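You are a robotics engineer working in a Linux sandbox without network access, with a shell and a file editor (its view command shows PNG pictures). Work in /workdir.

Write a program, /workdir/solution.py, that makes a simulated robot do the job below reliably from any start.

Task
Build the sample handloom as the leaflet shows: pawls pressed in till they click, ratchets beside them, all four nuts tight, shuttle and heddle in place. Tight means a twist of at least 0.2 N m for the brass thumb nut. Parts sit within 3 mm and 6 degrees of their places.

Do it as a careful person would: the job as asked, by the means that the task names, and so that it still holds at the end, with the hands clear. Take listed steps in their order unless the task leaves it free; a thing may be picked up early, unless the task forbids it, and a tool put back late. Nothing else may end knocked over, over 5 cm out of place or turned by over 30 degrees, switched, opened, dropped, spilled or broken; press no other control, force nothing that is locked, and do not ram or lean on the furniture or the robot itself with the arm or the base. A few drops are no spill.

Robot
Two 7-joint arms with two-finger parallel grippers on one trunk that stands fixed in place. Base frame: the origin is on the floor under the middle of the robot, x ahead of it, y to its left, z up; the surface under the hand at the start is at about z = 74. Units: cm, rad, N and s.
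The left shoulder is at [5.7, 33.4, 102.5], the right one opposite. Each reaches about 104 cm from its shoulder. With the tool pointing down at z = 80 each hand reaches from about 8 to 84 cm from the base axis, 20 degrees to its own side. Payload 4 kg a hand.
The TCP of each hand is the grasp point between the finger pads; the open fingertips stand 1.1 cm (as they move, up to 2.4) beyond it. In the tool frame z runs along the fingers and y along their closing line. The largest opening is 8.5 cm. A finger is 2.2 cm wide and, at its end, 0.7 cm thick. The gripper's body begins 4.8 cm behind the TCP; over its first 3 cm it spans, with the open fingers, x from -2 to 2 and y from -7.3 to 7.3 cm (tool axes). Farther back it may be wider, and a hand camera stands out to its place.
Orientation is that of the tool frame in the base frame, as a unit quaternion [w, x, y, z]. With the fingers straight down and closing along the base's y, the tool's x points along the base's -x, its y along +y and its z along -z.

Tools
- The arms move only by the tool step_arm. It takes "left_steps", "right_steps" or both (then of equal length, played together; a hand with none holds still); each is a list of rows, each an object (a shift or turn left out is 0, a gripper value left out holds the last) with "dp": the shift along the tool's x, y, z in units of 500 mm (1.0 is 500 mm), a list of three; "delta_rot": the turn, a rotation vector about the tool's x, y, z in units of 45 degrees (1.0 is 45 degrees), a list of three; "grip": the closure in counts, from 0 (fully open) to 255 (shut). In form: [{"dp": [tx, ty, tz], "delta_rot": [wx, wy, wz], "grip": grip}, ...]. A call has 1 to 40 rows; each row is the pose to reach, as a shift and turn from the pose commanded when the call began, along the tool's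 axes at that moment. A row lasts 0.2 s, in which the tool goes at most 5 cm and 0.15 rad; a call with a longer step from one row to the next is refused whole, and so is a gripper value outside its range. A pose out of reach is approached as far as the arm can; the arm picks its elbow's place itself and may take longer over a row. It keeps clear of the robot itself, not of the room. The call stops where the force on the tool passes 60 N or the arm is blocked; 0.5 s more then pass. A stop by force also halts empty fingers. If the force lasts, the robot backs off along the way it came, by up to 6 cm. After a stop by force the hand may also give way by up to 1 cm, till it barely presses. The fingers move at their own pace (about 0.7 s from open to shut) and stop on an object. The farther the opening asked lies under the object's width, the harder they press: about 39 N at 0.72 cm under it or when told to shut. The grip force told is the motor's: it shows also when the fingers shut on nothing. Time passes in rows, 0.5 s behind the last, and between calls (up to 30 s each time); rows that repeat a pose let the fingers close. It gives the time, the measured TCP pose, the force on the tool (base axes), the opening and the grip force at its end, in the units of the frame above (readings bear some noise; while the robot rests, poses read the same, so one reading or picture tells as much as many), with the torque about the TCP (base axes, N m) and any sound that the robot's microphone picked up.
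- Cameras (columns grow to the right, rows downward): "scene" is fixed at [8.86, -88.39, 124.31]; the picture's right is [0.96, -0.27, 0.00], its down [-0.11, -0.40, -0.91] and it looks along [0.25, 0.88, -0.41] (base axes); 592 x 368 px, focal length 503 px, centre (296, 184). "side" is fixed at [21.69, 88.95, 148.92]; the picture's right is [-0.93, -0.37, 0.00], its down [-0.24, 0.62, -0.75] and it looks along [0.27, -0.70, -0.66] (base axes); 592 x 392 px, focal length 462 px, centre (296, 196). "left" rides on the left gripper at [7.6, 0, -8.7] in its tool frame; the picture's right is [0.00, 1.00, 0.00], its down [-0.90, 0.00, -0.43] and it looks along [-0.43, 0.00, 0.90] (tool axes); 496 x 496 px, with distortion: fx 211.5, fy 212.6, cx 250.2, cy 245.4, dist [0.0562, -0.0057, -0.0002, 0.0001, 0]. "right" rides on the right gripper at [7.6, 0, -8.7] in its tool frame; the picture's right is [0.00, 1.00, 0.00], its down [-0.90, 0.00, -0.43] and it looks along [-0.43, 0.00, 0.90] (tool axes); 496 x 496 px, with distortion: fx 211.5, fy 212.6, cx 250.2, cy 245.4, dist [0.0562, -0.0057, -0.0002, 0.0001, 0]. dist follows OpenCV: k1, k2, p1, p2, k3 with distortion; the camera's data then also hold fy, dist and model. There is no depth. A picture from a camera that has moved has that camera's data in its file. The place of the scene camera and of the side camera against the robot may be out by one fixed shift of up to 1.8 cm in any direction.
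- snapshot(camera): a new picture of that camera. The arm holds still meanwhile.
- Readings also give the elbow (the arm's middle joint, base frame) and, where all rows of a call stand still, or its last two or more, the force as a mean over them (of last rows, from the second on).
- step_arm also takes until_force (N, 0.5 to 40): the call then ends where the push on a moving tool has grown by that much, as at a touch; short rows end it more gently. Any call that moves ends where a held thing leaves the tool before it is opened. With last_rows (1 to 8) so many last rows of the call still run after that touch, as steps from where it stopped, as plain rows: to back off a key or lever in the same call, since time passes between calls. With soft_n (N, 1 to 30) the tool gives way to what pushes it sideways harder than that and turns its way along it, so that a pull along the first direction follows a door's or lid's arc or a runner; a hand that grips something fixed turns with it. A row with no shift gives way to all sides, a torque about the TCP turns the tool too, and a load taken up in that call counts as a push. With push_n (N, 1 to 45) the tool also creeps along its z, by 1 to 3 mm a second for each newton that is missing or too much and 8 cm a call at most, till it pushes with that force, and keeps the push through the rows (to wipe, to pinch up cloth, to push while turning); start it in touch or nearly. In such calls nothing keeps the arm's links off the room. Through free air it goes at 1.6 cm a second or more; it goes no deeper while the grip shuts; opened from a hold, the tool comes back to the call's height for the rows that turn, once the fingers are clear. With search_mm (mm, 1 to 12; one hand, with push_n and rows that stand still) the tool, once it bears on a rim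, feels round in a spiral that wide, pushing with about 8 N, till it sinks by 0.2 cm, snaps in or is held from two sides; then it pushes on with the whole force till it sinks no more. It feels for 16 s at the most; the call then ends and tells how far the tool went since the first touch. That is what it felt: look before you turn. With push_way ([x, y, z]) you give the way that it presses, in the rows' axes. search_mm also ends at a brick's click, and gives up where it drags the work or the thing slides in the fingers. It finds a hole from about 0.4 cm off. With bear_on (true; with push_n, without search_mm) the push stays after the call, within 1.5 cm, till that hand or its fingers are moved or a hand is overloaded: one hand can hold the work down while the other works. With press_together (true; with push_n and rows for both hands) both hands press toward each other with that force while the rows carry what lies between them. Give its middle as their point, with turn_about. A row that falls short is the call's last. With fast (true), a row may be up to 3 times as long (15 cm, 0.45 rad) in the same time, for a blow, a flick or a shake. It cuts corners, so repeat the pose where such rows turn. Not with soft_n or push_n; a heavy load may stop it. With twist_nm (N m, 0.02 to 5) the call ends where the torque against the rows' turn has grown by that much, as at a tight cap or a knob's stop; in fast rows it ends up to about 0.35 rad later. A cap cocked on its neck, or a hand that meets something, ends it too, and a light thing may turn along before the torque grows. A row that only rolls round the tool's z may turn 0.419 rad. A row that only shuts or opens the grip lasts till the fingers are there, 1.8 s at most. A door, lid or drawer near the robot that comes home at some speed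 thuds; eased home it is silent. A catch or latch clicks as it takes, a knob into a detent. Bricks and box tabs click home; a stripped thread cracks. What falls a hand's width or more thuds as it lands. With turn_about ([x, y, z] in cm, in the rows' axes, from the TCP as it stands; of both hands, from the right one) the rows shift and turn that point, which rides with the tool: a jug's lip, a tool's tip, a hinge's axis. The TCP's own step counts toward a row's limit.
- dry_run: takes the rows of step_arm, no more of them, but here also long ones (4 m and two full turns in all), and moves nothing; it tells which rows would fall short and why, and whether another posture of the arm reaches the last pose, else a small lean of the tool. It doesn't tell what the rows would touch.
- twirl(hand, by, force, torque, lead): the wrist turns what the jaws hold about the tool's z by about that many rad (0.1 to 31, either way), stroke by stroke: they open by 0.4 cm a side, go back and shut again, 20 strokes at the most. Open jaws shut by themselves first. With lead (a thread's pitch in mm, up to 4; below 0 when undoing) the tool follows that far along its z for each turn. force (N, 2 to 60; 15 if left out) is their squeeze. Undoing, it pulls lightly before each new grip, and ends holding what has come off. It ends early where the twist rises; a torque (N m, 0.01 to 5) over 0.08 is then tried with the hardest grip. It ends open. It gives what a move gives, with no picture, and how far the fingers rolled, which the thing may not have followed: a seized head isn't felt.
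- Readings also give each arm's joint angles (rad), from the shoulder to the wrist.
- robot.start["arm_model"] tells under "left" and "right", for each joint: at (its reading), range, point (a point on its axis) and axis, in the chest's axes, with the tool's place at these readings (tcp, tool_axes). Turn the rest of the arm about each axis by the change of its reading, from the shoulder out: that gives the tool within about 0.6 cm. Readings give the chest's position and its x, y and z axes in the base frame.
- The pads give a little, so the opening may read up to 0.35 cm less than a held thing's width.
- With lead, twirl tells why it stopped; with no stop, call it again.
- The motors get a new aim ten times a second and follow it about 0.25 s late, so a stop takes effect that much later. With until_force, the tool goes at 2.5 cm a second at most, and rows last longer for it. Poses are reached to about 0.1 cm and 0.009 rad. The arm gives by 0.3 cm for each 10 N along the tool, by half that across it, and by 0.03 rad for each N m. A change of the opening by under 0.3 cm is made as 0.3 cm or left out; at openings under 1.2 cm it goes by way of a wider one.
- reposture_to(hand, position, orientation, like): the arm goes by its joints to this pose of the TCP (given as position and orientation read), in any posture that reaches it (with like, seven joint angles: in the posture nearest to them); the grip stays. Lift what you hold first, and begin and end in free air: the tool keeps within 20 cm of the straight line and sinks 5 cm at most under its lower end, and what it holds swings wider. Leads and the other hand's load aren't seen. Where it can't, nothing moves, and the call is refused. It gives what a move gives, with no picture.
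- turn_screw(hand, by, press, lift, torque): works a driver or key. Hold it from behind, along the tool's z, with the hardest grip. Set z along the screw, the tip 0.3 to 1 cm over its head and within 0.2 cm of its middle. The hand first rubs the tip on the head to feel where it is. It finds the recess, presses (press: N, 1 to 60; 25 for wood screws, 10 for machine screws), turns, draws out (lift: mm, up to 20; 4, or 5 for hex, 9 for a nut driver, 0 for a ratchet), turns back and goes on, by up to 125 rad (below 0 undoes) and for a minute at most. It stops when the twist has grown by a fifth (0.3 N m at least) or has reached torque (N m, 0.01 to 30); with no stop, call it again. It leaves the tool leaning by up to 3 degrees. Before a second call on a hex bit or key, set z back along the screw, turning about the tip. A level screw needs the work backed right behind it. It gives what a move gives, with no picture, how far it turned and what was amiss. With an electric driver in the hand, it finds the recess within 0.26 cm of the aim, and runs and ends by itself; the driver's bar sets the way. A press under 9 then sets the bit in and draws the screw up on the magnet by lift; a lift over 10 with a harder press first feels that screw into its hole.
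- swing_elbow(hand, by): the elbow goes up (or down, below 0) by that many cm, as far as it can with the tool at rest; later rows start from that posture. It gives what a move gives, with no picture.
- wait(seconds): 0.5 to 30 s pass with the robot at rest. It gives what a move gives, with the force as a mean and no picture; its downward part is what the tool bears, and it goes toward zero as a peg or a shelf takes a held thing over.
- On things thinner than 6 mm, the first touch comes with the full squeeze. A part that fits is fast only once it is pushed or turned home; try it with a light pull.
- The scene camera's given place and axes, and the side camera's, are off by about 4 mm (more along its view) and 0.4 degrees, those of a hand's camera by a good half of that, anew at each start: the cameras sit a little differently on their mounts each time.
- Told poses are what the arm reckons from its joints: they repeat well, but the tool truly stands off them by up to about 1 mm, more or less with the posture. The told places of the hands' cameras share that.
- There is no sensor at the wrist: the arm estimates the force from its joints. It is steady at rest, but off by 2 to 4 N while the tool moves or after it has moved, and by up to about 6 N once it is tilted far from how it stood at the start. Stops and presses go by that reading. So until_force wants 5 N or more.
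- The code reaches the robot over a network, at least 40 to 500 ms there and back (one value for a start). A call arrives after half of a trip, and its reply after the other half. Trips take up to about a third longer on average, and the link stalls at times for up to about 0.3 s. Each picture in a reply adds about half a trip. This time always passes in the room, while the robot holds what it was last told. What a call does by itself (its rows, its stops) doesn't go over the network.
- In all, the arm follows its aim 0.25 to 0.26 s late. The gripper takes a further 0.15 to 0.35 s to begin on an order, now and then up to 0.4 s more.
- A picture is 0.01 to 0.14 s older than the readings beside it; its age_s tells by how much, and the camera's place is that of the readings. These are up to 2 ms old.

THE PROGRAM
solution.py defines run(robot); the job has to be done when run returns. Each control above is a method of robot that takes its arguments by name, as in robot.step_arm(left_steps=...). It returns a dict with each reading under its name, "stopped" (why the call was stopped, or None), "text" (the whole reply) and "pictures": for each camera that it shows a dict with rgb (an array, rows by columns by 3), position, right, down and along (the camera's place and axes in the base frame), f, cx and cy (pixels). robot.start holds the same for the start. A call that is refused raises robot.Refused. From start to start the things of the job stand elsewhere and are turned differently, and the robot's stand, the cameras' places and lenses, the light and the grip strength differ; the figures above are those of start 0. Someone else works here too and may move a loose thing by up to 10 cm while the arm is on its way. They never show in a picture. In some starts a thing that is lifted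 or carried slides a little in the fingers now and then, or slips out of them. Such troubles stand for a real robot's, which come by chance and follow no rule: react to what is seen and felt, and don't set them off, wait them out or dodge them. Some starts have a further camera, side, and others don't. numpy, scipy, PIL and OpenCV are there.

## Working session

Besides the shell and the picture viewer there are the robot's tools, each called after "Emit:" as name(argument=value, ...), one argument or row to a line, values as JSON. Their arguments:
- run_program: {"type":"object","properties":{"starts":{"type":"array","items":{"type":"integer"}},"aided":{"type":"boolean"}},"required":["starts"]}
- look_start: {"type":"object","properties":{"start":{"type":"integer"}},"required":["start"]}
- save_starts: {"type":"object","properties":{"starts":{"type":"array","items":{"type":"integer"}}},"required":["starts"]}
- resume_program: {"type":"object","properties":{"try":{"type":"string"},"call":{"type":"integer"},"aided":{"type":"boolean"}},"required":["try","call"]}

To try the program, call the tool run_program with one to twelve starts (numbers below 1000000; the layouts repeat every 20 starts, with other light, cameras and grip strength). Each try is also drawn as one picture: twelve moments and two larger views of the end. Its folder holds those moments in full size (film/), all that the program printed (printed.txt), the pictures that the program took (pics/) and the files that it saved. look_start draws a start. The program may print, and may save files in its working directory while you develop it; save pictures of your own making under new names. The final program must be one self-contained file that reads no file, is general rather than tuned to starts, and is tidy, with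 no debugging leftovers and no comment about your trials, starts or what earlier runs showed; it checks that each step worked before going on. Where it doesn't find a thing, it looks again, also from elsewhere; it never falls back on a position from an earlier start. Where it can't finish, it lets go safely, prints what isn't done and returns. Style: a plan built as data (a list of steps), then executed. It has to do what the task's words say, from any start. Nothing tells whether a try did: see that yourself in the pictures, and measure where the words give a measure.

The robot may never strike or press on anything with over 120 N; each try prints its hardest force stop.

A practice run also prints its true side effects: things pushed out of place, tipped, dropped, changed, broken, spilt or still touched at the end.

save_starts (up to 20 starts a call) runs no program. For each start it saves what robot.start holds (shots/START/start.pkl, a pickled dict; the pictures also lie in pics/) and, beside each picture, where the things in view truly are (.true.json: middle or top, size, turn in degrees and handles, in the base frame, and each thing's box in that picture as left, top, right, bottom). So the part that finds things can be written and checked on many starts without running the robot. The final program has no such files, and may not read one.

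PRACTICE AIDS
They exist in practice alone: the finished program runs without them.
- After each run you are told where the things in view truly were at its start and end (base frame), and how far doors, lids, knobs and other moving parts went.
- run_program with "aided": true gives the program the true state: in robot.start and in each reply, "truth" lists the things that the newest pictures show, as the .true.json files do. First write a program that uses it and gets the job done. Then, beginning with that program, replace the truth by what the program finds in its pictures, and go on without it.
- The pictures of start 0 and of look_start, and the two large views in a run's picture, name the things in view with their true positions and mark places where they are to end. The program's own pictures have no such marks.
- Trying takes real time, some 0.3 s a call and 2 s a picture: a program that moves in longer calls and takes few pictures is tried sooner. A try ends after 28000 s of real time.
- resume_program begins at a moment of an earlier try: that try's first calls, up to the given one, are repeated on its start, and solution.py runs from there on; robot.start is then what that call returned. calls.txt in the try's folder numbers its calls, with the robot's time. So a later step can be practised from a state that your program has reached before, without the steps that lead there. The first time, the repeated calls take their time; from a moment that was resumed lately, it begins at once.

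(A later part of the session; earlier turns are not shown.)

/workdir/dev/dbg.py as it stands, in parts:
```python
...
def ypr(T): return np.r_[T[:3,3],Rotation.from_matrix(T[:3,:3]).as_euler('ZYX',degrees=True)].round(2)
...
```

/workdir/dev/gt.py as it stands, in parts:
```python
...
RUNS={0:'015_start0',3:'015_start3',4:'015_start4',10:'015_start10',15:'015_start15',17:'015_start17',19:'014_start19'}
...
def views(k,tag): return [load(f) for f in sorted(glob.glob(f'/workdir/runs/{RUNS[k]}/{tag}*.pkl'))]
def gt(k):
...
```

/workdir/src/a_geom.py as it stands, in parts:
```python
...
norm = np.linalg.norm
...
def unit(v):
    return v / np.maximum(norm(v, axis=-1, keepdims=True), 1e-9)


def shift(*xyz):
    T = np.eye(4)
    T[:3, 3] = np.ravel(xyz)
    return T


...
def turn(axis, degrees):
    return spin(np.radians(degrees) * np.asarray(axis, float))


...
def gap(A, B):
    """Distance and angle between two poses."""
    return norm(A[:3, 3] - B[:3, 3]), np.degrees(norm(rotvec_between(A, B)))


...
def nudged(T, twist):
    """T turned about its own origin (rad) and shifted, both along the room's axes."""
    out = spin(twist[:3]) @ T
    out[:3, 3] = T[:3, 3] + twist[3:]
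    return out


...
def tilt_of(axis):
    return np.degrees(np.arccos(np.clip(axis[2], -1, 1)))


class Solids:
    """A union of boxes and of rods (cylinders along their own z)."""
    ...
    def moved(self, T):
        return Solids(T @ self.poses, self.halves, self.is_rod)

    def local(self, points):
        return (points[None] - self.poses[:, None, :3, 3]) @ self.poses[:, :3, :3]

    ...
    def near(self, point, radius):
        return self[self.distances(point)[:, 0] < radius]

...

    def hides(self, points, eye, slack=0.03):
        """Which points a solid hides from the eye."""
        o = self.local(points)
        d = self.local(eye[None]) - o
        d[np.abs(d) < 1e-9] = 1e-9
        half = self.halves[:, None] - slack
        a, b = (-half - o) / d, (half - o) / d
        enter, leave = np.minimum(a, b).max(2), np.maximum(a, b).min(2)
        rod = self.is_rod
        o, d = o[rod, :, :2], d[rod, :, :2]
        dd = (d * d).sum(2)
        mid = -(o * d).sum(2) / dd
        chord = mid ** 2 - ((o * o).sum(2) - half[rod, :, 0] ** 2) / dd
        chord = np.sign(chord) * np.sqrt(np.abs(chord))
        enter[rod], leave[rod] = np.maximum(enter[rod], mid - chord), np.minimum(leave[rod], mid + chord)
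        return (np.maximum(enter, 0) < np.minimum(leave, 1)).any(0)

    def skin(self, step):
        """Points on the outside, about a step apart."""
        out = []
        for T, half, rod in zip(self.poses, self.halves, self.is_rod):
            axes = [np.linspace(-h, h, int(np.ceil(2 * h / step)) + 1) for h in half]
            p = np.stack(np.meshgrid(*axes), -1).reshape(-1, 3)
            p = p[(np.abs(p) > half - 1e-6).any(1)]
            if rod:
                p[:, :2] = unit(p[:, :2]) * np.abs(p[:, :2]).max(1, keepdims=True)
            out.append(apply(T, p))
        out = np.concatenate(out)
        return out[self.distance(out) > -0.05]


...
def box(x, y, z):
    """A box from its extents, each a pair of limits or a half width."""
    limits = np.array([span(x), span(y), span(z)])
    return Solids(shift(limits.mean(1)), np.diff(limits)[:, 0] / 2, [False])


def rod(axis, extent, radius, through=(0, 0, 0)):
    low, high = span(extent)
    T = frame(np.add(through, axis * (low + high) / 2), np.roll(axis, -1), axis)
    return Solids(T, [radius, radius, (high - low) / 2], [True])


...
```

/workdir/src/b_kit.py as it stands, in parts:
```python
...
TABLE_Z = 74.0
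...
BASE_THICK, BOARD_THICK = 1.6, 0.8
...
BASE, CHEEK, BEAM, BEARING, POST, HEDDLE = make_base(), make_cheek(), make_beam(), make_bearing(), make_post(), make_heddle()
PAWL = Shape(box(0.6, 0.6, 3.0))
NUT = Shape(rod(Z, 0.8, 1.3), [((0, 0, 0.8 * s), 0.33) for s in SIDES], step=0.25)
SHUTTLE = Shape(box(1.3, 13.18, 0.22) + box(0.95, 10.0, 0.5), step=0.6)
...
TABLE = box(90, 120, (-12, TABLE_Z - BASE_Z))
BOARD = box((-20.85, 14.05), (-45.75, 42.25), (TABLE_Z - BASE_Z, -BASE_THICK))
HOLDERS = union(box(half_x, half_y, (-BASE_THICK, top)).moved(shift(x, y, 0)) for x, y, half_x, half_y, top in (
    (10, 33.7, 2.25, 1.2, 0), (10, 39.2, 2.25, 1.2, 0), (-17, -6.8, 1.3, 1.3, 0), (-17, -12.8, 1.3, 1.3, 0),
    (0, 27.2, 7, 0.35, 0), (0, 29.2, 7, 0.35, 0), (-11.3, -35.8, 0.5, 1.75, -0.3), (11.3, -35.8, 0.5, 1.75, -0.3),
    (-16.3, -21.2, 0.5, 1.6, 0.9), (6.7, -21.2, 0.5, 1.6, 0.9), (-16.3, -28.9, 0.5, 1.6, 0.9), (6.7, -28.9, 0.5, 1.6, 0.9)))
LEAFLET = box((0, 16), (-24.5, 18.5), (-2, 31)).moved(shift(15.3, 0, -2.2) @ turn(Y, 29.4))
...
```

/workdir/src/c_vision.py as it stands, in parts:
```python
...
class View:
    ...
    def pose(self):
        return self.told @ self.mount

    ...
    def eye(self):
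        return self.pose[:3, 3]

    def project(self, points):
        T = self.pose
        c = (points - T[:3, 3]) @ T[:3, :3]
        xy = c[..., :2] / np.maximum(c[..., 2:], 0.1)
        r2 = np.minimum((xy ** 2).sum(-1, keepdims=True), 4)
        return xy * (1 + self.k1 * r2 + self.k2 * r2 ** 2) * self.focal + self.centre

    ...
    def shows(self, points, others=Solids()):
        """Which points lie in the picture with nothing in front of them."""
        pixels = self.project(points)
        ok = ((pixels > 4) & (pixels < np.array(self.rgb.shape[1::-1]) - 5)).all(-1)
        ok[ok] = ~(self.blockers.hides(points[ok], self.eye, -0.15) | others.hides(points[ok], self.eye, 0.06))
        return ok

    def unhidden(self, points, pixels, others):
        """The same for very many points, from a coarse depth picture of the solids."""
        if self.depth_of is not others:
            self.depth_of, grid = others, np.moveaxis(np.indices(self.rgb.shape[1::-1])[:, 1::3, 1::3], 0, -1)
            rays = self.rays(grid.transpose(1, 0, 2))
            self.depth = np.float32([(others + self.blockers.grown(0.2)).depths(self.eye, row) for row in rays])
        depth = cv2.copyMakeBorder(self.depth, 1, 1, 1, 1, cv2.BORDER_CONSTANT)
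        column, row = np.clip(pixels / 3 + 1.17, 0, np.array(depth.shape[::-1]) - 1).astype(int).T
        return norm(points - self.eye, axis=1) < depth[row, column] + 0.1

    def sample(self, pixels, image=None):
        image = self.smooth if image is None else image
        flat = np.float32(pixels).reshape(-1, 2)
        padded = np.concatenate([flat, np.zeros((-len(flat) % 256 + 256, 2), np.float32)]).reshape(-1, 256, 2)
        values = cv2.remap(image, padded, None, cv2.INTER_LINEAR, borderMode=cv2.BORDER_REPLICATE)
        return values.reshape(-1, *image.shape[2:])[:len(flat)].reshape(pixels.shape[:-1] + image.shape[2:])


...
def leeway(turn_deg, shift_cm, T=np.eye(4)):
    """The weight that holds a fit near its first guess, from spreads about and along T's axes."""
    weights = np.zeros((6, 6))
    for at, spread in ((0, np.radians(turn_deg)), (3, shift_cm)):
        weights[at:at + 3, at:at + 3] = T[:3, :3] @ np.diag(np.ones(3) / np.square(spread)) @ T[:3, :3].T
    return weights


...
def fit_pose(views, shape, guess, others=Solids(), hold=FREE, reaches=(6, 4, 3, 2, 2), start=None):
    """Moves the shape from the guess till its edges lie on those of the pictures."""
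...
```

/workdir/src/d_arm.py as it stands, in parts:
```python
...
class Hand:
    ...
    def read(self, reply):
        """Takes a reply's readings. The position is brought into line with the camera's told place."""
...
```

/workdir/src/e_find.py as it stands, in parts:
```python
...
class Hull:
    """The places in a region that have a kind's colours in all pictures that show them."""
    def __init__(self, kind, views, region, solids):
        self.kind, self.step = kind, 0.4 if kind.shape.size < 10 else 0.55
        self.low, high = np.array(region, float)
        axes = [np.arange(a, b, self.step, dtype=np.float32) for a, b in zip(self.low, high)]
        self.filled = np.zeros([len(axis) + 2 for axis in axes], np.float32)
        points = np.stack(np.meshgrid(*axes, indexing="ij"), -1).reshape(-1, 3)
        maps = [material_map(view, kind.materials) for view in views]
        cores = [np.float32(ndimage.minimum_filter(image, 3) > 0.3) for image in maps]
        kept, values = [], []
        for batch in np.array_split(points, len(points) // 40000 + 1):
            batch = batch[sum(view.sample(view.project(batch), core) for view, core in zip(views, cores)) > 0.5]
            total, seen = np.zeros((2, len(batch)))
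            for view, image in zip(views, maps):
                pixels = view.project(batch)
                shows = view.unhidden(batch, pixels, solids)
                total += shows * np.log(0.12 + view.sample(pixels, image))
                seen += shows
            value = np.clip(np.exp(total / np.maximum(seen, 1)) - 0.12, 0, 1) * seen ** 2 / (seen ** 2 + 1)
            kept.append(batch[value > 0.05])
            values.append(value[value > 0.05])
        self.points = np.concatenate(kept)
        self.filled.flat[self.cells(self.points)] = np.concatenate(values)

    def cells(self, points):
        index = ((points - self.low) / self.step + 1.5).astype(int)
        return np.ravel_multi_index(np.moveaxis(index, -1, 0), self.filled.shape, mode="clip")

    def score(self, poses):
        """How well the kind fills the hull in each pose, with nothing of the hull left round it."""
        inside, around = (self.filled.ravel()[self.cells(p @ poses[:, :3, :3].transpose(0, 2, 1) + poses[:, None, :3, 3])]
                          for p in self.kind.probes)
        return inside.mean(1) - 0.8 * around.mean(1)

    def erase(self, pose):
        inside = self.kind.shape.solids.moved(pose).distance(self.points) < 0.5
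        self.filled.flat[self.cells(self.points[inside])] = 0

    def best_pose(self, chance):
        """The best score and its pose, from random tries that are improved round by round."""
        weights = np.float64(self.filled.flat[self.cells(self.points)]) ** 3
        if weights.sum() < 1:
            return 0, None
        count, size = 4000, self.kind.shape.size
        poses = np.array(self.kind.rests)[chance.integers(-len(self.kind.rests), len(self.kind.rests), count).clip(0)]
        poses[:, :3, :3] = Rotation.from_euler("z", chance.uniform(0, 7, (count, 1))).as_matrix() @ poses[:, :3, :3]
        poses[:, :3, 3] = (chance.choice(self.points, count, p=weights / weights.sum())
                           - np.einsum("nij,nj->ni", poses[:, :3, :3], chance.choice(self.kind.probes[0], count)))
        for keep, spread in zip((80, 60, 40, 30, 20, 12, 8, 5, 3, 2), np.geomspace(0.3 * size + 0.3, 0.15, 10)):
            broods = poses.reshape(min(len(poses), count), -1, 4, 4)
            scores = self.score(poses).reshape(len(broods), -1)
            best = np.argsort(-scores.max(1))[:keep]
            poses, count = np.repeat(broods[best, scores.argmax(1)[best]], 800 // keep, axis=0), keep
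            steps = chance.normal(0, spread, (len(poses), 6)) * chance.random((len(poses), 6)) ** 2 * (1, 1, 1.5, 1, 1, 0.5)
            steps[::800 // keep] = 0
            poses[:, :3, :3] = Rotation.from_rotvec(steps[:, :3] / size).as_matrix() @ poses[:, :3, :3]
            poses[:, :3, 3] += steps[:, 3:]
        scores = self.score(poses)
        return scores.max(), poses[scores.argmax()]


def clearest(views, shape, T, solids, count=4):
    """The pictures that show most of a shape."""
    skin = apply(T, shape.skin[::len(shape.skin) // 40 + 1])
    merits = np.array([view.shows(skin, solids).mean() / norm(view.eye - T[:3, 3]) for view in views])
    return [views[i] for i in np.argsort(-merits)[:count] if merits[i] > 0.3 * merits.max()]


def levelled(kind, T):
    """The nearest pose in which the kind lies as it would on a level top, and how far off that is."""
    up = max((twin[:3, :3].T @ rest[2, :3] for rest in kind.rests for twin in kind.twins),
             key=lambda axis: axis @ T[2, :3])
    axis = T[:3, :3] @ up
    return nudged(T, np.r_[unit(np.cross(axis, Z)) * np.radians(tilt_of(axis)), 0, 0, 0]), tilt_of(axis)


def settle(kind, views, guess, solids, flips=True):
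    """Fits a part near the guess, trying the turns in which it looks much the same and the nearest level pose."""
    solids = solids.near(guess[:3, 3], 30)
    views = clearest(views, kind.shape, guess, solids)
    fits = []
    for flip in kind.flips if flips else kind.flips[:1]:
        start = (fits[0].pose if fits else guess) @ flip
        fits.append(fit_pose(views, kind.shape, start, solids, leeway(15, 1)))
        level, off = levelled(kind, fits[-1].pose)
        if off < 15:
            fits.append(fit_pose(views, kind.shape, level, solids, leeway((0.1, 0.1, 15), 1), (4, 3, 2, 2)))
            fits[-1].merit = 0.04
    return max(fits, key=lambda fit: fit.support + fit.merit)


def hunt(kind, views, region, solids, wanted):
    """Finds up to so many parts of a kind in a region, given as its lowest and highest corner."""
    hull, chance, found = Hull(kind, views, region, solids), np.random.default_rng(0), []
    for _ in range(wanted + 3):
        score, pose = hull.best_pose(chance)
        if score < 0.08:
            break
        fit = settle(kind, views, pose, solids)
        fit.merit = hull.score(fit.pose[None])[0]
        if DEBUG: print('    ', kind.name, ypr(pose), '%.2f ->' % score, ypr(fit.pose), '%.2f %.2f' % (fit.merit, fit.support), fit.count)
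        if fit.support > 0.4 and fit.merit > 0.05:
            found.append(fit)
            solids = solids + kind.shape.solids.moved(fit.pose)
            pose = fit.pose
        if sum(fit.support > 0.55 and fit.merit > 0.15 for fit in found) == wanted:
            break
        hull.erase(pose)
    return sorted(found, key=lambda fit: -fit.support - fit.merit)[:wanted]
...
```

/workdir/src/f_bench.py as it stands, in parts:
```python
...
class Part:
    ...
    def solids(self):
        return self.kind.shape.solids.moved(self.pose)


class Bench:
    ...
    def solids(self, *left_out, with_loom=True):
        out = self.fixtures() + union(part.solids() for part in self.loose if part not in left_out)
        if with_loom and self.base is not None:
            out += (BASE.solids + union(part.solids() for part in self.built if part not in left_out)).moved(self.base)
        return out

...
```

```bash
cd /workdir && python3 - <<'E'
s=open('src/c_vision.py').read()
a=s.index('    def unhidden(');b=s.index('    def sample(')
s=s[:a]+s[b:]
open('src/c_vision.py','w').write(s)
s=open('src/a_geom.py').read()
a=s.index('    def hides(');b=s.index('    def skin(')
s=s[:a]+'''    def hides(self, points, eye, slack=0.03):
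        """Which points a solid hides from the eye."""
        eyes = self.local(eye[None])[:, 0]
        along = (self.poses[:, :3, 3] - eye) @ unit(points - eye).T
        i, j = np.nonzero(along ** 2 > (eyes ** 2 - (self.halves + 0.2) ** 2).sum(1)[:, None])
        o = np.einsum("ni,nij->jn", points[j] - self.poses[i, :3, 3], self.poses[i, :3, :3])
        d, half = eyes[i].T - o, self.halves[i].T - slack
        d[np.abs(d) < 1e-9] = 1e-9
        a, b = (-half - o) / d, (half - o) / d
        enter, leave = np.minimum(a, b).max(0, initial=0), np.maximum(a, b).min(0, initial=1)
        nearest = np.clip(-(o * d)[:2].sum(0) / (d * d)[:2].sum(0), enter, leave)
        hit = (enter < leave) & (~self.is_rod[i] | (norm((o + nearest * d)[:2], axis=0) < half[0]))
        return np.bincount(j[hit], minlength=len(points)) > 0

'''+s[b:]
open('src/a_geom.py','w').write(s)
s=open('src/e_find.py').read()
a=s.index('        cores = [');b=s.index('            value = np.clip')
s=s[:a]+'''        votes = [(image > 0.35) - 1.5 * (view.likelihoods["felt"] > 0.9).astype(np.float32) for view, image in zip(views, maps)]
        kept, values = [], []
        for batch in np.array_split(points, len(points) // 20000 + 1):
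            batch = batch[sum(view.sample(view.project(batch), vote) for view, vote in zip(views, votes)) > 1.2]
            total, seen = np.zeros((2, len(batch)))
            for view, image in zip(views, maps):
                shows = view.shows(batch, solids)
                total += shows * np.log(0.12 + view.sample(view.project(batch), image))
                seen += shows
'''+s[b:]
open('src/e_find.py','w').write(s)
s=open('src/c_vision.py').read()
s=s.replace("borderMode=cv2.BORDER_REPLICATE","borderMode=cv2.BORDER_CONSTANT")
s=s.replace("""        ok = ((pixels > 4) & (pixels < np.array(self.rgb.shape[1::-1]) - 5)).all(-1)
        ok[ok] = ~(self.blockers.hides(points[ok], self.eye, -0.15) | others.hides(points[ok], self.eye, 0.06))
""","""        ok = ((pixels > 10) & (pixels < np.array(self.rgb.shape[1::-1]) - 11)).all(-1)
        ok[ok] = ~self.blockers.hides(points[ok], self.eye, -0.15)
        ok[ok] = ~others.hides(points[ok], self.eye, 0.06)
""")
open('src/c_vision.py','w').write(s)
E
cat > src/b2_kinds.py <<'E'
E
rm src/b2_kinds.py
cat > src/e_kinds.py <<'E'


# ---------------------------------------------------------------- the kinds of part

@dataclass
class Hold:
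    """A way to take a part: the point between the pads, the line they close on, how far the tips may pass it."""
    point: tuple
    axis: np.ndarray
    width: float
    bites: tuple
    cost: float = 0.0


@dataclass(eq=False)
class Kind:
    """Twins are the turns that leave a part as it was, flips those that only leave it looking much the same.
    Rests are the ways it may lie, the right way up first. The core is what has the materials' colours."""
    name: str
    shape: Shape
    materials: dict
    twins: list
    flips: list
    rests: list
    holds: list = ()
    core: Solids = None
    round_about: np.ndarray = None

    @functools.cached_property
    def probes(self):
        """Points inside the core, and points just round it."""
        core = self.core or self.shape.solids
        points = np.random.default_rng(0).uniform(self.shape.skin.min(0) - 1.2, self.shape.skin.max(0) + 1.2, (9000, 3))
        distance = core.distance(points)
        return points[distance < -0.1][:100], points[(distance > 0.45) & (distance < 1.1)][:160]


def turns(axis, step):
    return [turn(axis, angle) for angle in range(0, 360, step)]


SAME = [np.eye(4)]
HALF_TURNS = SAME + [turn(axis, 180) for axis in (Z, X, Y)]
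ANY_FACE = SAME + [turn(X, 90), turn(X, -90), turn(Y, 90), turn(Y, -90), turn(X, 180)]
DARK = {"dark wood": 1, "pale wood": 0.04}

BASES = Kind("base", BASE, {"pale wood": 1, "brass": 0.5}, SAME, HALF_TURNS[:2], SAME, core=BASE.solids[~BASE.solids.is_rod])
PAWLS = Kind("pawl", PAWL, {"red": 1, "orange": 0.3}, turns(Z, 90), SAME, ANY_FACE[:3])
CHEEKS = Kind("cheek", CHEEK, {"red wood": 1, "red": 0.8, "orange": 0.6, "dark wood": 0.5, "pale wood": 0.15},
              turns(Z, 180), HALF_TURNS[::2], ANY_FACE[:3])
CLOTH_BEAMS, WARP_BEAMS = (Kind(name, BEAM, {material: 1}, turns(Y, 15), HALF_TURNS[:2], SAME, core=rod(Y, 8.6, 1.53), round_about=Y)
                           for name, material in (("cloth beam", "green"), ("warp beam", "cream")))
BEARINGS = Kind("bearing block", BEARING, DARK, SAME, HALF_TURNS, ANY_FACE)
NUTS = Kind("thumb nut", NUT, {"brass": 1}, turns(Z, 15), SAME + [turn(X, 90), turn(Y, 90)], ANY_FACE[:2], round_about=Z)
POSTS = Kind("heddle block", POST, DARK, SAME, HALF_TURNS, ANY_FACE)
SHUTTLES = Kind("shuttle", SHUTTLE, {"orange": 1, "red wood": 0.5, "red": 0.5}, turns(Z, 180), SAME, SAME, core=box(0.95, 10, 0.5))
HEDDLES = Kind("heddle", HEDDLE, {"pale wood": 1, "brass": 0.5}, turns(Z, 180), SAME, SAME + [turn(Y, 90)])
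E
mv src/e_find.py src/f_find.py; mv src/f_bench.py src/g_bench.py
cat > dev/t_hunt.py <<'E'
exec(open('/workdir/dev/dbg.py').read());exec(open('/workdir/dev/gt.py').read())
DEBUG='v' in sys.argv
for k in [int(a) for a in sys.argv[1:] if a.isdigit()] or RUNS:
    t0=time.time();ov=views(k,'over');C=ov[0].d['C']
    for v in ov: v.mount=np.eye(4)
    f=hunt(BASES,ov,((25,-30,74.8),(85,35,76.5)),Solids(),1)
    print(k,'base',[(ypr(shift(-C)@x.pose),round(x.support,2),round(x.merit,2)) for x in f],'%.1fs'%(time.time()-t0))
    T=shift(C);sol=(TABLE+BOARD+HOLDERS+LEAFLET+BASE.solids).moved(T);G=gt(k)
    V={h:views(k,'cal'+h)+views(k,'sur'+h) for h in 'lr'};res=[]
    for kind,n,h,top in ((HEDDLES,1,'l',85),(CHEEKS,2,'l',81),(POSTS,2,'l',81.5),(BEARINGS,4,'l',78),(CLOTH_BEAMS,1,'r',80),(WARP_BEAMS,1,'r',80),(SHUTTLES,1,'r',79),(PAWLS,2,'r',82),(NUTS,4,'r',78)):
        t0=time.time();reg=((C[0]-26,C[1]+5,74),(C[0]+27,C[1]+54,top)) if h=='l' else ((C[0]-26,C[1]-56,74),(C[0]+27,C[1]+2,top))
        fs=hunt(kind,V[h],reg,sol,n);o=[]
        for f in fs:
            sol+=kind.shape.solids.moved(f.pose);res.append((kind,f.pose,h))
            g=min([g for g in G if g[1] is kind.shape],key=lambda g:gap(g[2],f.pose)[0]);d=gap(g[2],f.pose)[0]
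            a=min(gap(g[2]@t,f.pose)[1] for t in kind.twins)
            o.append('%.2f/%s s%.2f m%.2f'%(d,('%.0f'%a if g[3]<3 and d<1 else 't%.0f~%d'%(tilt_of(f.pose[:3,2]),g[3])),f.support,f.merit))
        print('  ',kind.name.ljust(13),'MISSING' if len(fs)<n else '',' | '.join(o),'%.1fs'%(time.time()-t0))
    pickle.dump([(a.name,b,c) for a,b,c in res],open(f'/tmp/hunt{k}.pkl','wb'))
E
OMP_NUM_THREADS=1 python3 dev/t_hunt.py 3 v
```

```text
     base [50.17  2.66 76.53 -1.55  0.21  0.17] 0.87 -> [49.67  2.75 76.3  -0.03 -0.19  0.25] 0.84 0.84 2070
3 base [(array([ 0.17,  0.45, -0.1 , -0.03, -0.19,  0.25]), np.float64(0.84), np.float32(0.84))] 0.9s
     heddle [ 72.36  44.45  74.24 -20.71  89.54 -20.26] 0.60 -> [ 72.35  44.58  74.07 -96.6   90.   -94.9 ] 0.48 0.04 735
     heddle [ 70.23  32.78  74.34 129.2   89.06 130.3 ] 0.55 -> [69.86 32.22 74.6  90.87 90.   94.31] 0.47 0.03 1065
     heddle [71.98 34.81 75.29 82.23 83.17 81.15] 0.50 -> [72.23 34.59 75.45 43.78 73.57 40.93] 0.21 0.02 837
     heddle [71.5  34.59 76.99 98.62 83.7  97.2 ] 0.51 -> [71.24 34.27 77.35 90.53 90.   90.59] 0.27 0.03 1077
   heddle        MISSING  2.8s
     cheek [49.5  19.87 77.52 -0.44  1.05  0.69] 0.62 -> [49.4  20.03 77.36  0.44 -0.   -0.05] 0.60 0.76 988
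     cheek [49.53 25.28 77.96  0.2   0.82 -3.96] 0.57 -> [49.39 25.24 77.49  0.59  0.01  0.02] 0.52 0.54 1002
     cheek [  49.4    22.39   80.21 -178.78   -0.62   98.06] 0.27 -> [  49.41   22.51   80.18 -179.57   -0.03   90.  ] 0.22 0.35 550
     cheek [38.27 41.19 77.24  6.84 -0.94  8.09] 0.20 -> [  38.27   41.29   77.05    6.95    1.41 -171.86] 0.13 0.20 476
     cheek [52.18 22.29 77.31  3.22  2.85 -1.39] 0.15 -> [ 51.79  22.32  77.34   2.6    0.67 179.92] 0.10 0.21 432
   cheek          0.12/0 s0.76 m0.60 | 0.23/1 s0.54 m0.52 1.5s
     heddle block [ 40.86  41.81  76.39 168.89  69.85 -42.13] 0.76 -> [ 40.7   41.86  76.18 172.24  68.49 -42.72] 0.72 0.36 342
     heddle block [32.5  40.62 76.41  9.48 74.36 -1.04] 0.68 -> [  32.33   40.87   75.84 -162.98  -74.46  -10.11] 0.53 0.43 364
     heddle block [  49.15   41.17   76.26 -120.56   74.96  -36.81] 0.61 -> [  49.11   41.03   75.97 -144.42   78.46  115.81] 0.47 0.39 355
     heddle block [ 35.45  34.72  76.09 -75.37  71.32 -49.09] 0.62 -> [ 35.46  34.68  75.74 -69.62  70.2  -47.17] 0.54 0.31 364
     heddle block [  65.38   43.7    77.92   76.94   12.85 -170.97] 0.59 -> [  65.4    43.5    78.08 -108.87   -0.    179.99] 0.55 0.55 468
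   heddle block   1.40/t180~0 s0.55 m0.55 | 25.52/t75~7 s0.43 m0.53 2.1s
     bearing block [  40.5    41.72   75.55 -147.51    3.46   -3.15] 0.81 -> [  40.49   41.83   75.63 -146.95   -0.     -0.01] 0.79 0.59 357
     bearing block [  34.93   35.2    76.27  172.86   31.33 -137.19] 0.66 -> [ 34.79  35.07  75.99 176.29  38.71  48.84] 0.61 0.30 289
     bearing block [ 49.09  41.07  75.75 -81.01   6.02  19.29] 0.64 -> [49.14 41.23 75.53 99.18 -0.   -0.  ] 0.60 0.69 335
     bearing block [  41.18   41.64   77.21 -146.1     1.2    -9.92] 0.66 -> [40.56 41.85 75.7  33.4  -0.    0.01] -0.06 0.48 352
     bearing block [ 49.22  41.03  77.    94.88   4.8  -12.79] 0.55 -> [ 49.14  41.21  75.53 -80.9    0.    -0.  ] -0.06 0.58 333
     bearing block [ 58.16  39.01  76.17 143.87 -29.78 -79.79] 0.43 -> [ 58.06  38.99  76.4  -36.51  30.24 -92.36] 0.34 0.29 356
     bearing block [  33.16   40.27   76.57 -169.97    9.11 -113.25] 0.41 -> [ 32.46  40.8   75.51  10.04  -7.19 106.99] 0.09 0.46 182
   bearing block MISSING 0.24/0 s0.59 m0.79 | 0.15/0 s0.69 m0.60 | 0.11/107 s0.46 m0.09 2.2s
     cloth beam [ 44.49 -26.49  77.04 -86.87  31.26   2.69] 0.90 -> [ 44.8  -26.41  77.16  90.31 -30.    -0.06] 0.83 0.65 732
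   cloth beam     0.25/0 s0.65 m0.83 1.3s
     warp beam [ 44.69 -18.81  77.31 -88.73  -5.07   1.43] 0.88 -> [ 44.8  -18.71  77.26  90.23   0.    -0.05] 0.83 0.74 726
   warp beam      0.25/0 s0.74 m0.83 0.5s
     shuttle [ 49.7  -33.36  76.51  90.37 -10.    -1.44] 0.80 -> [ 49.65 -33.38  76.3   90.28  -0.     0.01] 0.74 0.62 848
   shuttle        0.22/0 s0.62 m0.74 0.3s
     pawl [ 32.64 -10.46  78.5  -97.59  -4.23  -5.02] 0.77 -> [ 32.66 -10.41  77.91 -93.44  -0.     0.  ] 0.67 0.70 151
     pawl [  32.66   -4.47   78.62 -137.24  -10.14   -6.36] 0.67 -> [  32.69   -4.43   78.07 -119.1    -0.01    0.  ] 0.59 0.51 165
     pawl [33.63 -9.42 80.5  58.22 -0.3  -7.47] 0.12 -> [33.57 -9.36 80.33 60.63  0.   -0.  ] 0.09 0.42 184
   pawl           0.21/3 s0.70 m0.67 | 0.21/29 s0.51 m0.59 0.7s
     thumb nut [ 37.11 -44.72  75.27 -14.81   4.09  57.57] 0.80 -> [ 37.13 -44.57  74.93  77.66  30.    90.  ] 0.65 0.50 209
     thumb nut [ 54.99 -42.16  75.96 132.69 -33.02  -5.73] 0.74 -> [ 54.78 -42.07  75.91 129.02 -30.    90.  ] 0.62 0.34 264
     thumb nut [ 59.93 -41.62  75.86 120.36 -37.66   9.6 ] 0.71 -> [ 59.86 -41.58  75.81 132.45  48.12  12.52] 0.55 0.45 287
     thumb nut [  49.36  -44.97   75.43 -125.18   54.93  -21.11] 0.58 -> [  49.47  -44.65   75.4  -103.01   60.     90.  ] 0.47 0.50 279
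     thumb nut [ 38.   -44.31  76.98 -61.24   3.99   6.08] 0.43 -> [ 38.04 -44.25  76.81 -68.44   0.    90.  ] 0.27 0.40 277
     thumb nut [ 59.65 -40.53  77.44  25.91   8.37 129.65] 0.24 -> [ 59.75 -40.76  77.08 124.64 -45.    90.  ] 0.09 0.25 247
     thumb nut [ 49.39 -44.14  77.21  22.94  -8.96   3.76] 0.16 -> [ 49.37 -44.12  77.11  22.93  -0.     0.  ] 0.13 0.45 270
   thumb nut      0.14/t90~10 s0.50 m0.65 | 11.18/t49~90 s0.45 m0.55 | 0.37/t90~90 s0.50 m0.47 | 1.98/t0~90 s0.45 m0.13 1.5s
```

```bash
cd /workdir && python3 - <<'E'
s=open('src/f_find.py').read()
a=s.index('    def score(self');b=s.index('    def erase')
s=s[:a]+'''    def score(self, poses):
        """How well the kind fills the hull in each pose and leaves none of it at its sides, lying low and level."""
        inside, around, outward = self.kind.probes
        inside, around = (p @ poses[:, :3, :3].transpose(0, 2, 1) + poses[:, None, :3, 3] for p in (inside, around))
        beside = np.abs(poses[:, 2, :3] @ outward.T) < 0.6
        rest = (self.filled.ravel()[self.cells(around)] * beside).sum(1) / beside.sum(1)
        raised = np.clip(inside[..., 2].min(1) - TABLE_Z - BOARD_THICK - 0.3, 0, 1.5)
        slant = np.arccos(np.clip((poses[:, 2, :3] @ self.kind.ups.T).max(1), 0.95, 1))
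        return self.filled.ravel()[self.cells(inside)].mean(1) - 0.8 * rest - 0.1 * raised - 0.25 * slant

'''+s[b:]
a=s.index('def levelled');
s=s[:a]+'''def levelled(kind, T):
    """The nearest pose in which the kind lies as it would on a level top, and how far off that is."""
    up = T[:3, :3] @ kind.ups[np.argmax(kind.ups @ T[2, :3])]
    return nudged(T, np.r_[unit(np.cross(up, Z)) * np.radians(tilt_of(up)), 0, 0, 0]), tilt_of(up)


def settle(kind, views, guess, solids):
    """Fits a part near the guess, freely and as lying level, in each turn in which it looks much the same."""
    solids = solids.near(guess[:3, 3], 30)
    views = clearest(views, kind.shape, guess, solids)
    fits, best = [], guess
    for flip in kind.flips:
        fits.append(fit_pose(views, kind.shape, best @ flip, solids, leeway(15, 1)))
        level, off = levelled(kind, fits[-1].pose)
        if off < 20:
            fits.append(fit_pose(views, kind.shape, level, solids, leeway((0.1, 0.1, 15), 1)))
            fits[-1].merit = 0.03
        if len(fits) <= 2:
            best = max(fits, key=lambda fit: fit.support).pose
    return max(fits, key=lambda fit: fit.support + fit.merit)


def hunt(wanted, views, region, solids):
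    """Finds parts of one colour in a region, given as its lowest and highest corner. Wanted lists their kinds."""
    hull, chance = Hull(wanted[0], views, region, solids), np.random.default_rng(0)
    wanted, found = list(wanted), []
    for _ in range(len(wanted) + 4):
        options = []
        for kind in dict.fromkeys(wanted):
            score, pose = hull.best_pose(kind, chance)
            if score > 0.05:
                fit = settle(kind, views, pose, solids)
                filling = hull.score(kind, fit.pose[None])[0]
                options.append((fit.support + filling if fit.support > 0.4 and filling > 0.1 else score - 1, kind, fit, pose))
                if DEBUG: print('    ', kind.name, ypr(pose), '%.2f ->' % score, ypr(fit.pose), '%.2f %.2f' % (filling, fit.support), fit.count)
        if not options:
            break
        merit, kind, fit, pose = max(options, key=lambda option: option[0])
        if merit > 0.75:
            fit.merit = merit
            wanted.remove(kind)
            found.append((kind, fit))
            pose = fit.pose
            solids = solids + kind.shape.solids.moved(pose)
        hull.erase(kind, pose)
    return found
DEBUG=False
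'''
s=s.replace("self.kind, self.step = kind, 0.4","self.step = 0.4").replace("def score(self, poses)","def score(self, kind, poses)").replace("def best_pose(self, chance)","def best_pose(self, kind, chance)").replace("self.score(poses)","self.score(kind, poses)").replace("self.kind.","kind.")
a=s.index('    def erase');b=s.index('    def best_pose')
s=s[:a]+'''    def erase(self, kind, pose):
        """Empties the hull round a part and for a little way over it."""
        solids = kind.shape.solids.moved(pose)
        inside = np.min([solids.distance(self.points - lift * Z) for lift in (0, 1, 2)], axis=0) < 0.5
        self.filled.flat[self.cells(self.points[inside])] = 0
        self.points = self.points[~inside]

'''+s[b:]
open('src/f_find.py','w').write(s)
s=open('src/e_kinds.py').read()
a=s.index('    @functools.cached_property');b=s.index('def turns')
s=s[:a]+'''    @functools.cached_property
    def probes(self):
        """Points inside the core, points just round it, and the outward ways of these."""
        core = self.core or self.shape.solids
        points = np.random.default_rng(0).uniform(self.shape.skin.min(0) - 1.2, self.shape.skin.max(0) + 1.2, (9000, 3))
        distance = core.distance(points)
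        around = points[(distance > 0.45) & (distance < 1.1)][:160]
        outward = np.column_stack([core.distance(around + 0.1 * axis) - core.distance(around) for axis in (X, Y, Z)])
        return points[distance < -0.1][:100], around, unit(outward)

    @functools.cached_property
    def ups(self):
        """The part's own axes that may point up when it lies on a level top."""
        ups = np.array([(rest @ twin)[2, :3] for rest in self.rests for twin in self.twins])
        return ups if self is not NUTS else np.r_[ups, -ups[:1]]


'''+s[b:]
s=s.replace("SAME, SAME + [turn(Y, 90)])","SAME, SAME)")
open('src/e_kinds.py','w').write(s)
E
cat > dev/t_hunt.py <<'E'
exec(open('/workdir/dev/dbg.py').read());exec(open('/workdir/dev/gt.py').read())
DEBUG='v' in sys.argv
for k in [int(a) for a in sys.argv[1:] if a.isdigit()] or RUNS:
    t0=time.time();ov=views(k,'over');C=ov[0].d['C']
    for v in ov: v.mount=np.eye(4)
    f=hunt([BASES],ov,((25,-30,74.8),(85,35,76.5)),Solids())
    print(k,'base',*[(ypr(shift(-C)@x.pose),'%.2f %.2f'%(x.support,x.merit)) for _,x in f],'%.1fs'%(time.time()-t0))
    T=shift(C);sol=(TABLE+BOARD+HOLDERS+LEAFLET+BASE.solids).moved(T);G=gt(k)
    V={h:views(k,'cal'+h)+views(k,'sur'+h) for h in 'lr'};res=[]
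    for want,h,top in (([HEDDLES],'l',85),([CHEEKS]*2,'l',81),([POSTS]*2+[BEARINGS]*4,'l',81.5),([CLOTH_BEAMS],'r',80),([WARP_BEAMS],'r',80),([SHUTTLES],'r',79),([PAWLS]*2,'r',82),([NUTS]*4,'r',78)):
        t0=time.time();reg=((C[0]-26,C[1]+5,74),(C[0]+27,C[1]+54,top)) if h=='l' else ((C[0]-26,C[1]-56,74),(C[0]+27,C[1]+2,top))
        fs=hunt(want,V[h],reg,sol);o=[]
        for kind,f in fs:
            sol+=kind.shape.solids.moved(f.pose);res.append((kind,f.pose,h))
            g=min([g for g in G if g[1] is kind.shape],key=lambda g:gap(g[2],f.pose)[0]);d=gap(g[2],f.pose)[0]
            a=min(gap(g[2]@t,f.pose)[1] for t in kind.twins)
            good=d<0.45 and ((a<4 or kind is NUTS and a<9) if g[3]<3 else min(abs(tilt_of(f.pose[:3,2]*s)-g[3]) for s in ((1,-1) if kind is NUTS else (1,)))<6)
            o.append(('' if good else kind.name[:4]+' %.2f/%s '%(d,('%.0f'%a if g[3]<3 and d<1 else 't%.0f~%d'%(tilt_of(f.pose[:3,2]),g[3]))))+'%.2f,%.2f'%(f.support,f.merit-f.support))
        print('  ',want[0].name[:8].ljust(8),'MISSING' if len(fs)<len(want) else '',' | '.join(o),'%.1fs'%(time.time()-t0),end='\n' if h=='l' and len(want)>2 or want[0] is NUTS else '')
    pickle.dump([(a.name,b,c) for a,b,c in res],open(f'/tmp/hunt{k}.pkl','wb'))
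E
OMP_NUM_THREADS=1 python3 dev/t_hunt.py
```

```text
0 base (array([-0.35,  0.03,  0.38, -0.22,  0.02,  0.05]), '0.81 1.58') 0.9s
   heddle    0.72,0.49 2.4s   cheek     0.82,0.63 | 0.80,0.62 1.1s   heddle b  0.75,0.69 | 0.76,0.65 | 0.75,0.62 | 0.76,0.58 | 0.77,0.40 | 0.81,0.50 6.6s
   cloth be  0.76,0.85 1.2s   warp bea  warp 0.57/0 0.64,0.77 0.6s   shuttle   0.67,0.73 0.3s   pawl      pawl 0.17/43 0.48,0.62 | pawl 0.11/45 0.47,0.66 0.6s   thumb nu  thum 6.51/t3~0 0.69,0.64 | thum 12.74/t180~0 0.70,0.47 | 0.75,0.36 | thum 0.13/180 0.75,0.36 1.1s
3 base (array([ 0.17,  0.45, -0.08, -0.19, -0.15,  0.19]), '0.82 1.59') 0.9s
   heddle   MISSING  3.2s   cheek     0.76,0.60 | 0.69,0.55 0.9s   heddle b MISSING bear 0.24/8 0.63,0.81 | 0.64,0.77 | 0.69,0.64 | hedd 1.40/t180~0 0.55,0.53 | 0.70,0.46 5.9s
   cloth be  0.65,0.88 1.3s   warp bea  0.74,0.85 0.5s   shuttle   0.62,0.81 0.3s   pawl      pawl 0.16/39 0.61,0.61 | pawl 0.21/20 0.63,0.55 0.5s   thumb nu  thum 0.16/t0~10 0.66,0.73 | thum 6.32/t0~90 0.65,0.62 | thum 11.23/t4~90 0.67,0.62 | 0.49,0.43 1.1s
4 base (array([-0.09,  0.18,  0.17,  0.28, -0.24,  0.13]), '0.82 1.65') 0.9s
   heddle   MISSING  3.2s   cheek     0.81,0.59 | 0.83,0.51 1.1s   heddle b  0.78,0.68 | 0.77,0.68 | 0.74,0.56 | bear 10.86/t30~0 0.41,0.48 | 0.73,0.54 | bear 6.82/t60~0 0.46,0.42 4.7s
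   cloth be  clot 0.48/0 0.62,0.88 1.3s   warp bea  0.70,0.83 0.5s   shuttle   0.60,0.78 0.3s   pawl      pawl 0.07/9 0.68,0.63 | pawl 0.14/29 0.48,0.60 0.6s   thumb nu  thum 22.10/t0~90 0.67,0.67 | thum 16.41/t0~90 0.61,0.64 | 0.61,0.50 | thum 0.13/180 0.71,0.38 1.1s
10 base (array([-0.25, -0.19,  0.35,  0.14, -0.03, -0.14]), '0.83 1.60') 0.9s
   heddle    0.78,0.54 2.1s   cheek     0.77,0.61 | 0.81,0.54 0.9s   heddle b  0.81,0.87 | 0.76,0.81 | 0.79,0.68 | 0.76,0.67 | 0.75,0.58 | 0.70,0.51 4.0s
   cloth be  0.70,0.89 1.3s   warp bea  0.75,0.85 0.5s   shuttle   shut 0.17/8 0.74,0.74 0.3s   pawl      0.75,0.63 | pawl 0.03/34 0.44,0.68 0.5s   thumb nu  thum 11.63/t180~53 0.83,0.70 | 0.81,0.72 | thum 6.52/t157~53 0.49,0.60 | thum 0.22/t84~53 0.61,0.63 1.0s
15 base (array([-0.32,  0.16, -0.54, -0.02,  0.11,  0.11]), '0.80 1.50') 0.9s
   heddle    0.76,0.52 2.7s   cheek     0.84,0.70 | 0.85,0.66 0.9s   heddle b  bear 0.31/90 0.42,0.74 | 0.75,0.79 | 0.80,0.76 | 0.75,0.76 | 0.80,0.53 | 0.86,0.53 4.1s
   cloth be  0.77,0.85 1.3s   warp bea  0.75,0.85 0.6s   shuttle   0.62,0.76 0.3s   pawl      pawl 0.06/20 0.61,0.61 | 0.80,0.57 0.5s   thumb nu  0.75,0.69 | thum 11.18/t180~0 0.68,0.65 | thum 18.04/t0~0 0.72,0.72 | 0.76,0.73 1.1s
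17 base (array([ 0.24, -0.01, -0.15,  0.11, -0.07,  0.09]), '0.88 1.65') 1.0s
   heddle   MISSING  3.3s   cheek     0.84,0.68 | 0.82,0.59 0.8s   heddle b  0.83,0.80 | 0.78,0.77 | 0.78,0.74 | bear 0.34/180 0.52,0.50 | 0.73,0.44 | 0.78,0.47 4.1s
   cloth be  0.75,0.88 1.3s   warp bea  0.63,0.86 0.5s   shuttle   0.65,0.78 0.3s   pawl      0.74,0.65 | 0.71,0.54 0.5s   thumb nu  thum 6.91/t180~90 0.70,0.80 | thum 11.74/t158~90 0.51,0.68 | thum 0.31/t84~90 0.55,0.68 | thum 0.44/t90~44 0.53,0.59 1.1s
19 base (array([-0.05,  0.16, -0.02, -0.22,  0.08,  0.04]), '0.82 1.63') 0.8s
   heddle   MISSING  3.0s   cheek     0.82,0.62 | 0.80,0.52 1.1s   heddle b MISSING bear 0.17/t0~37 0.54,0.65 | hedd 0.93/t81~94 0.49,0.48 | hedd 22.00/t90~94 0.53,0.28 | 0.81,0.57 | 0.86,0.54 5.8s
   cloth be  0.70,0.86 1.3s   warp bea  warp 0.37/180 0.55,0.84 0.6s   shuttle   0.59,0.76 0.3s   pawl      0.66,0.63 | pawl 0.19/22 0.58,0.61 0.5s   thumb nu  thum 6.61/t180~0 0.58,0.61 | 0.69,0.61 | thum 11.00/t0~0 0.64,0.56 | 0.72,0.38 1.1s
```

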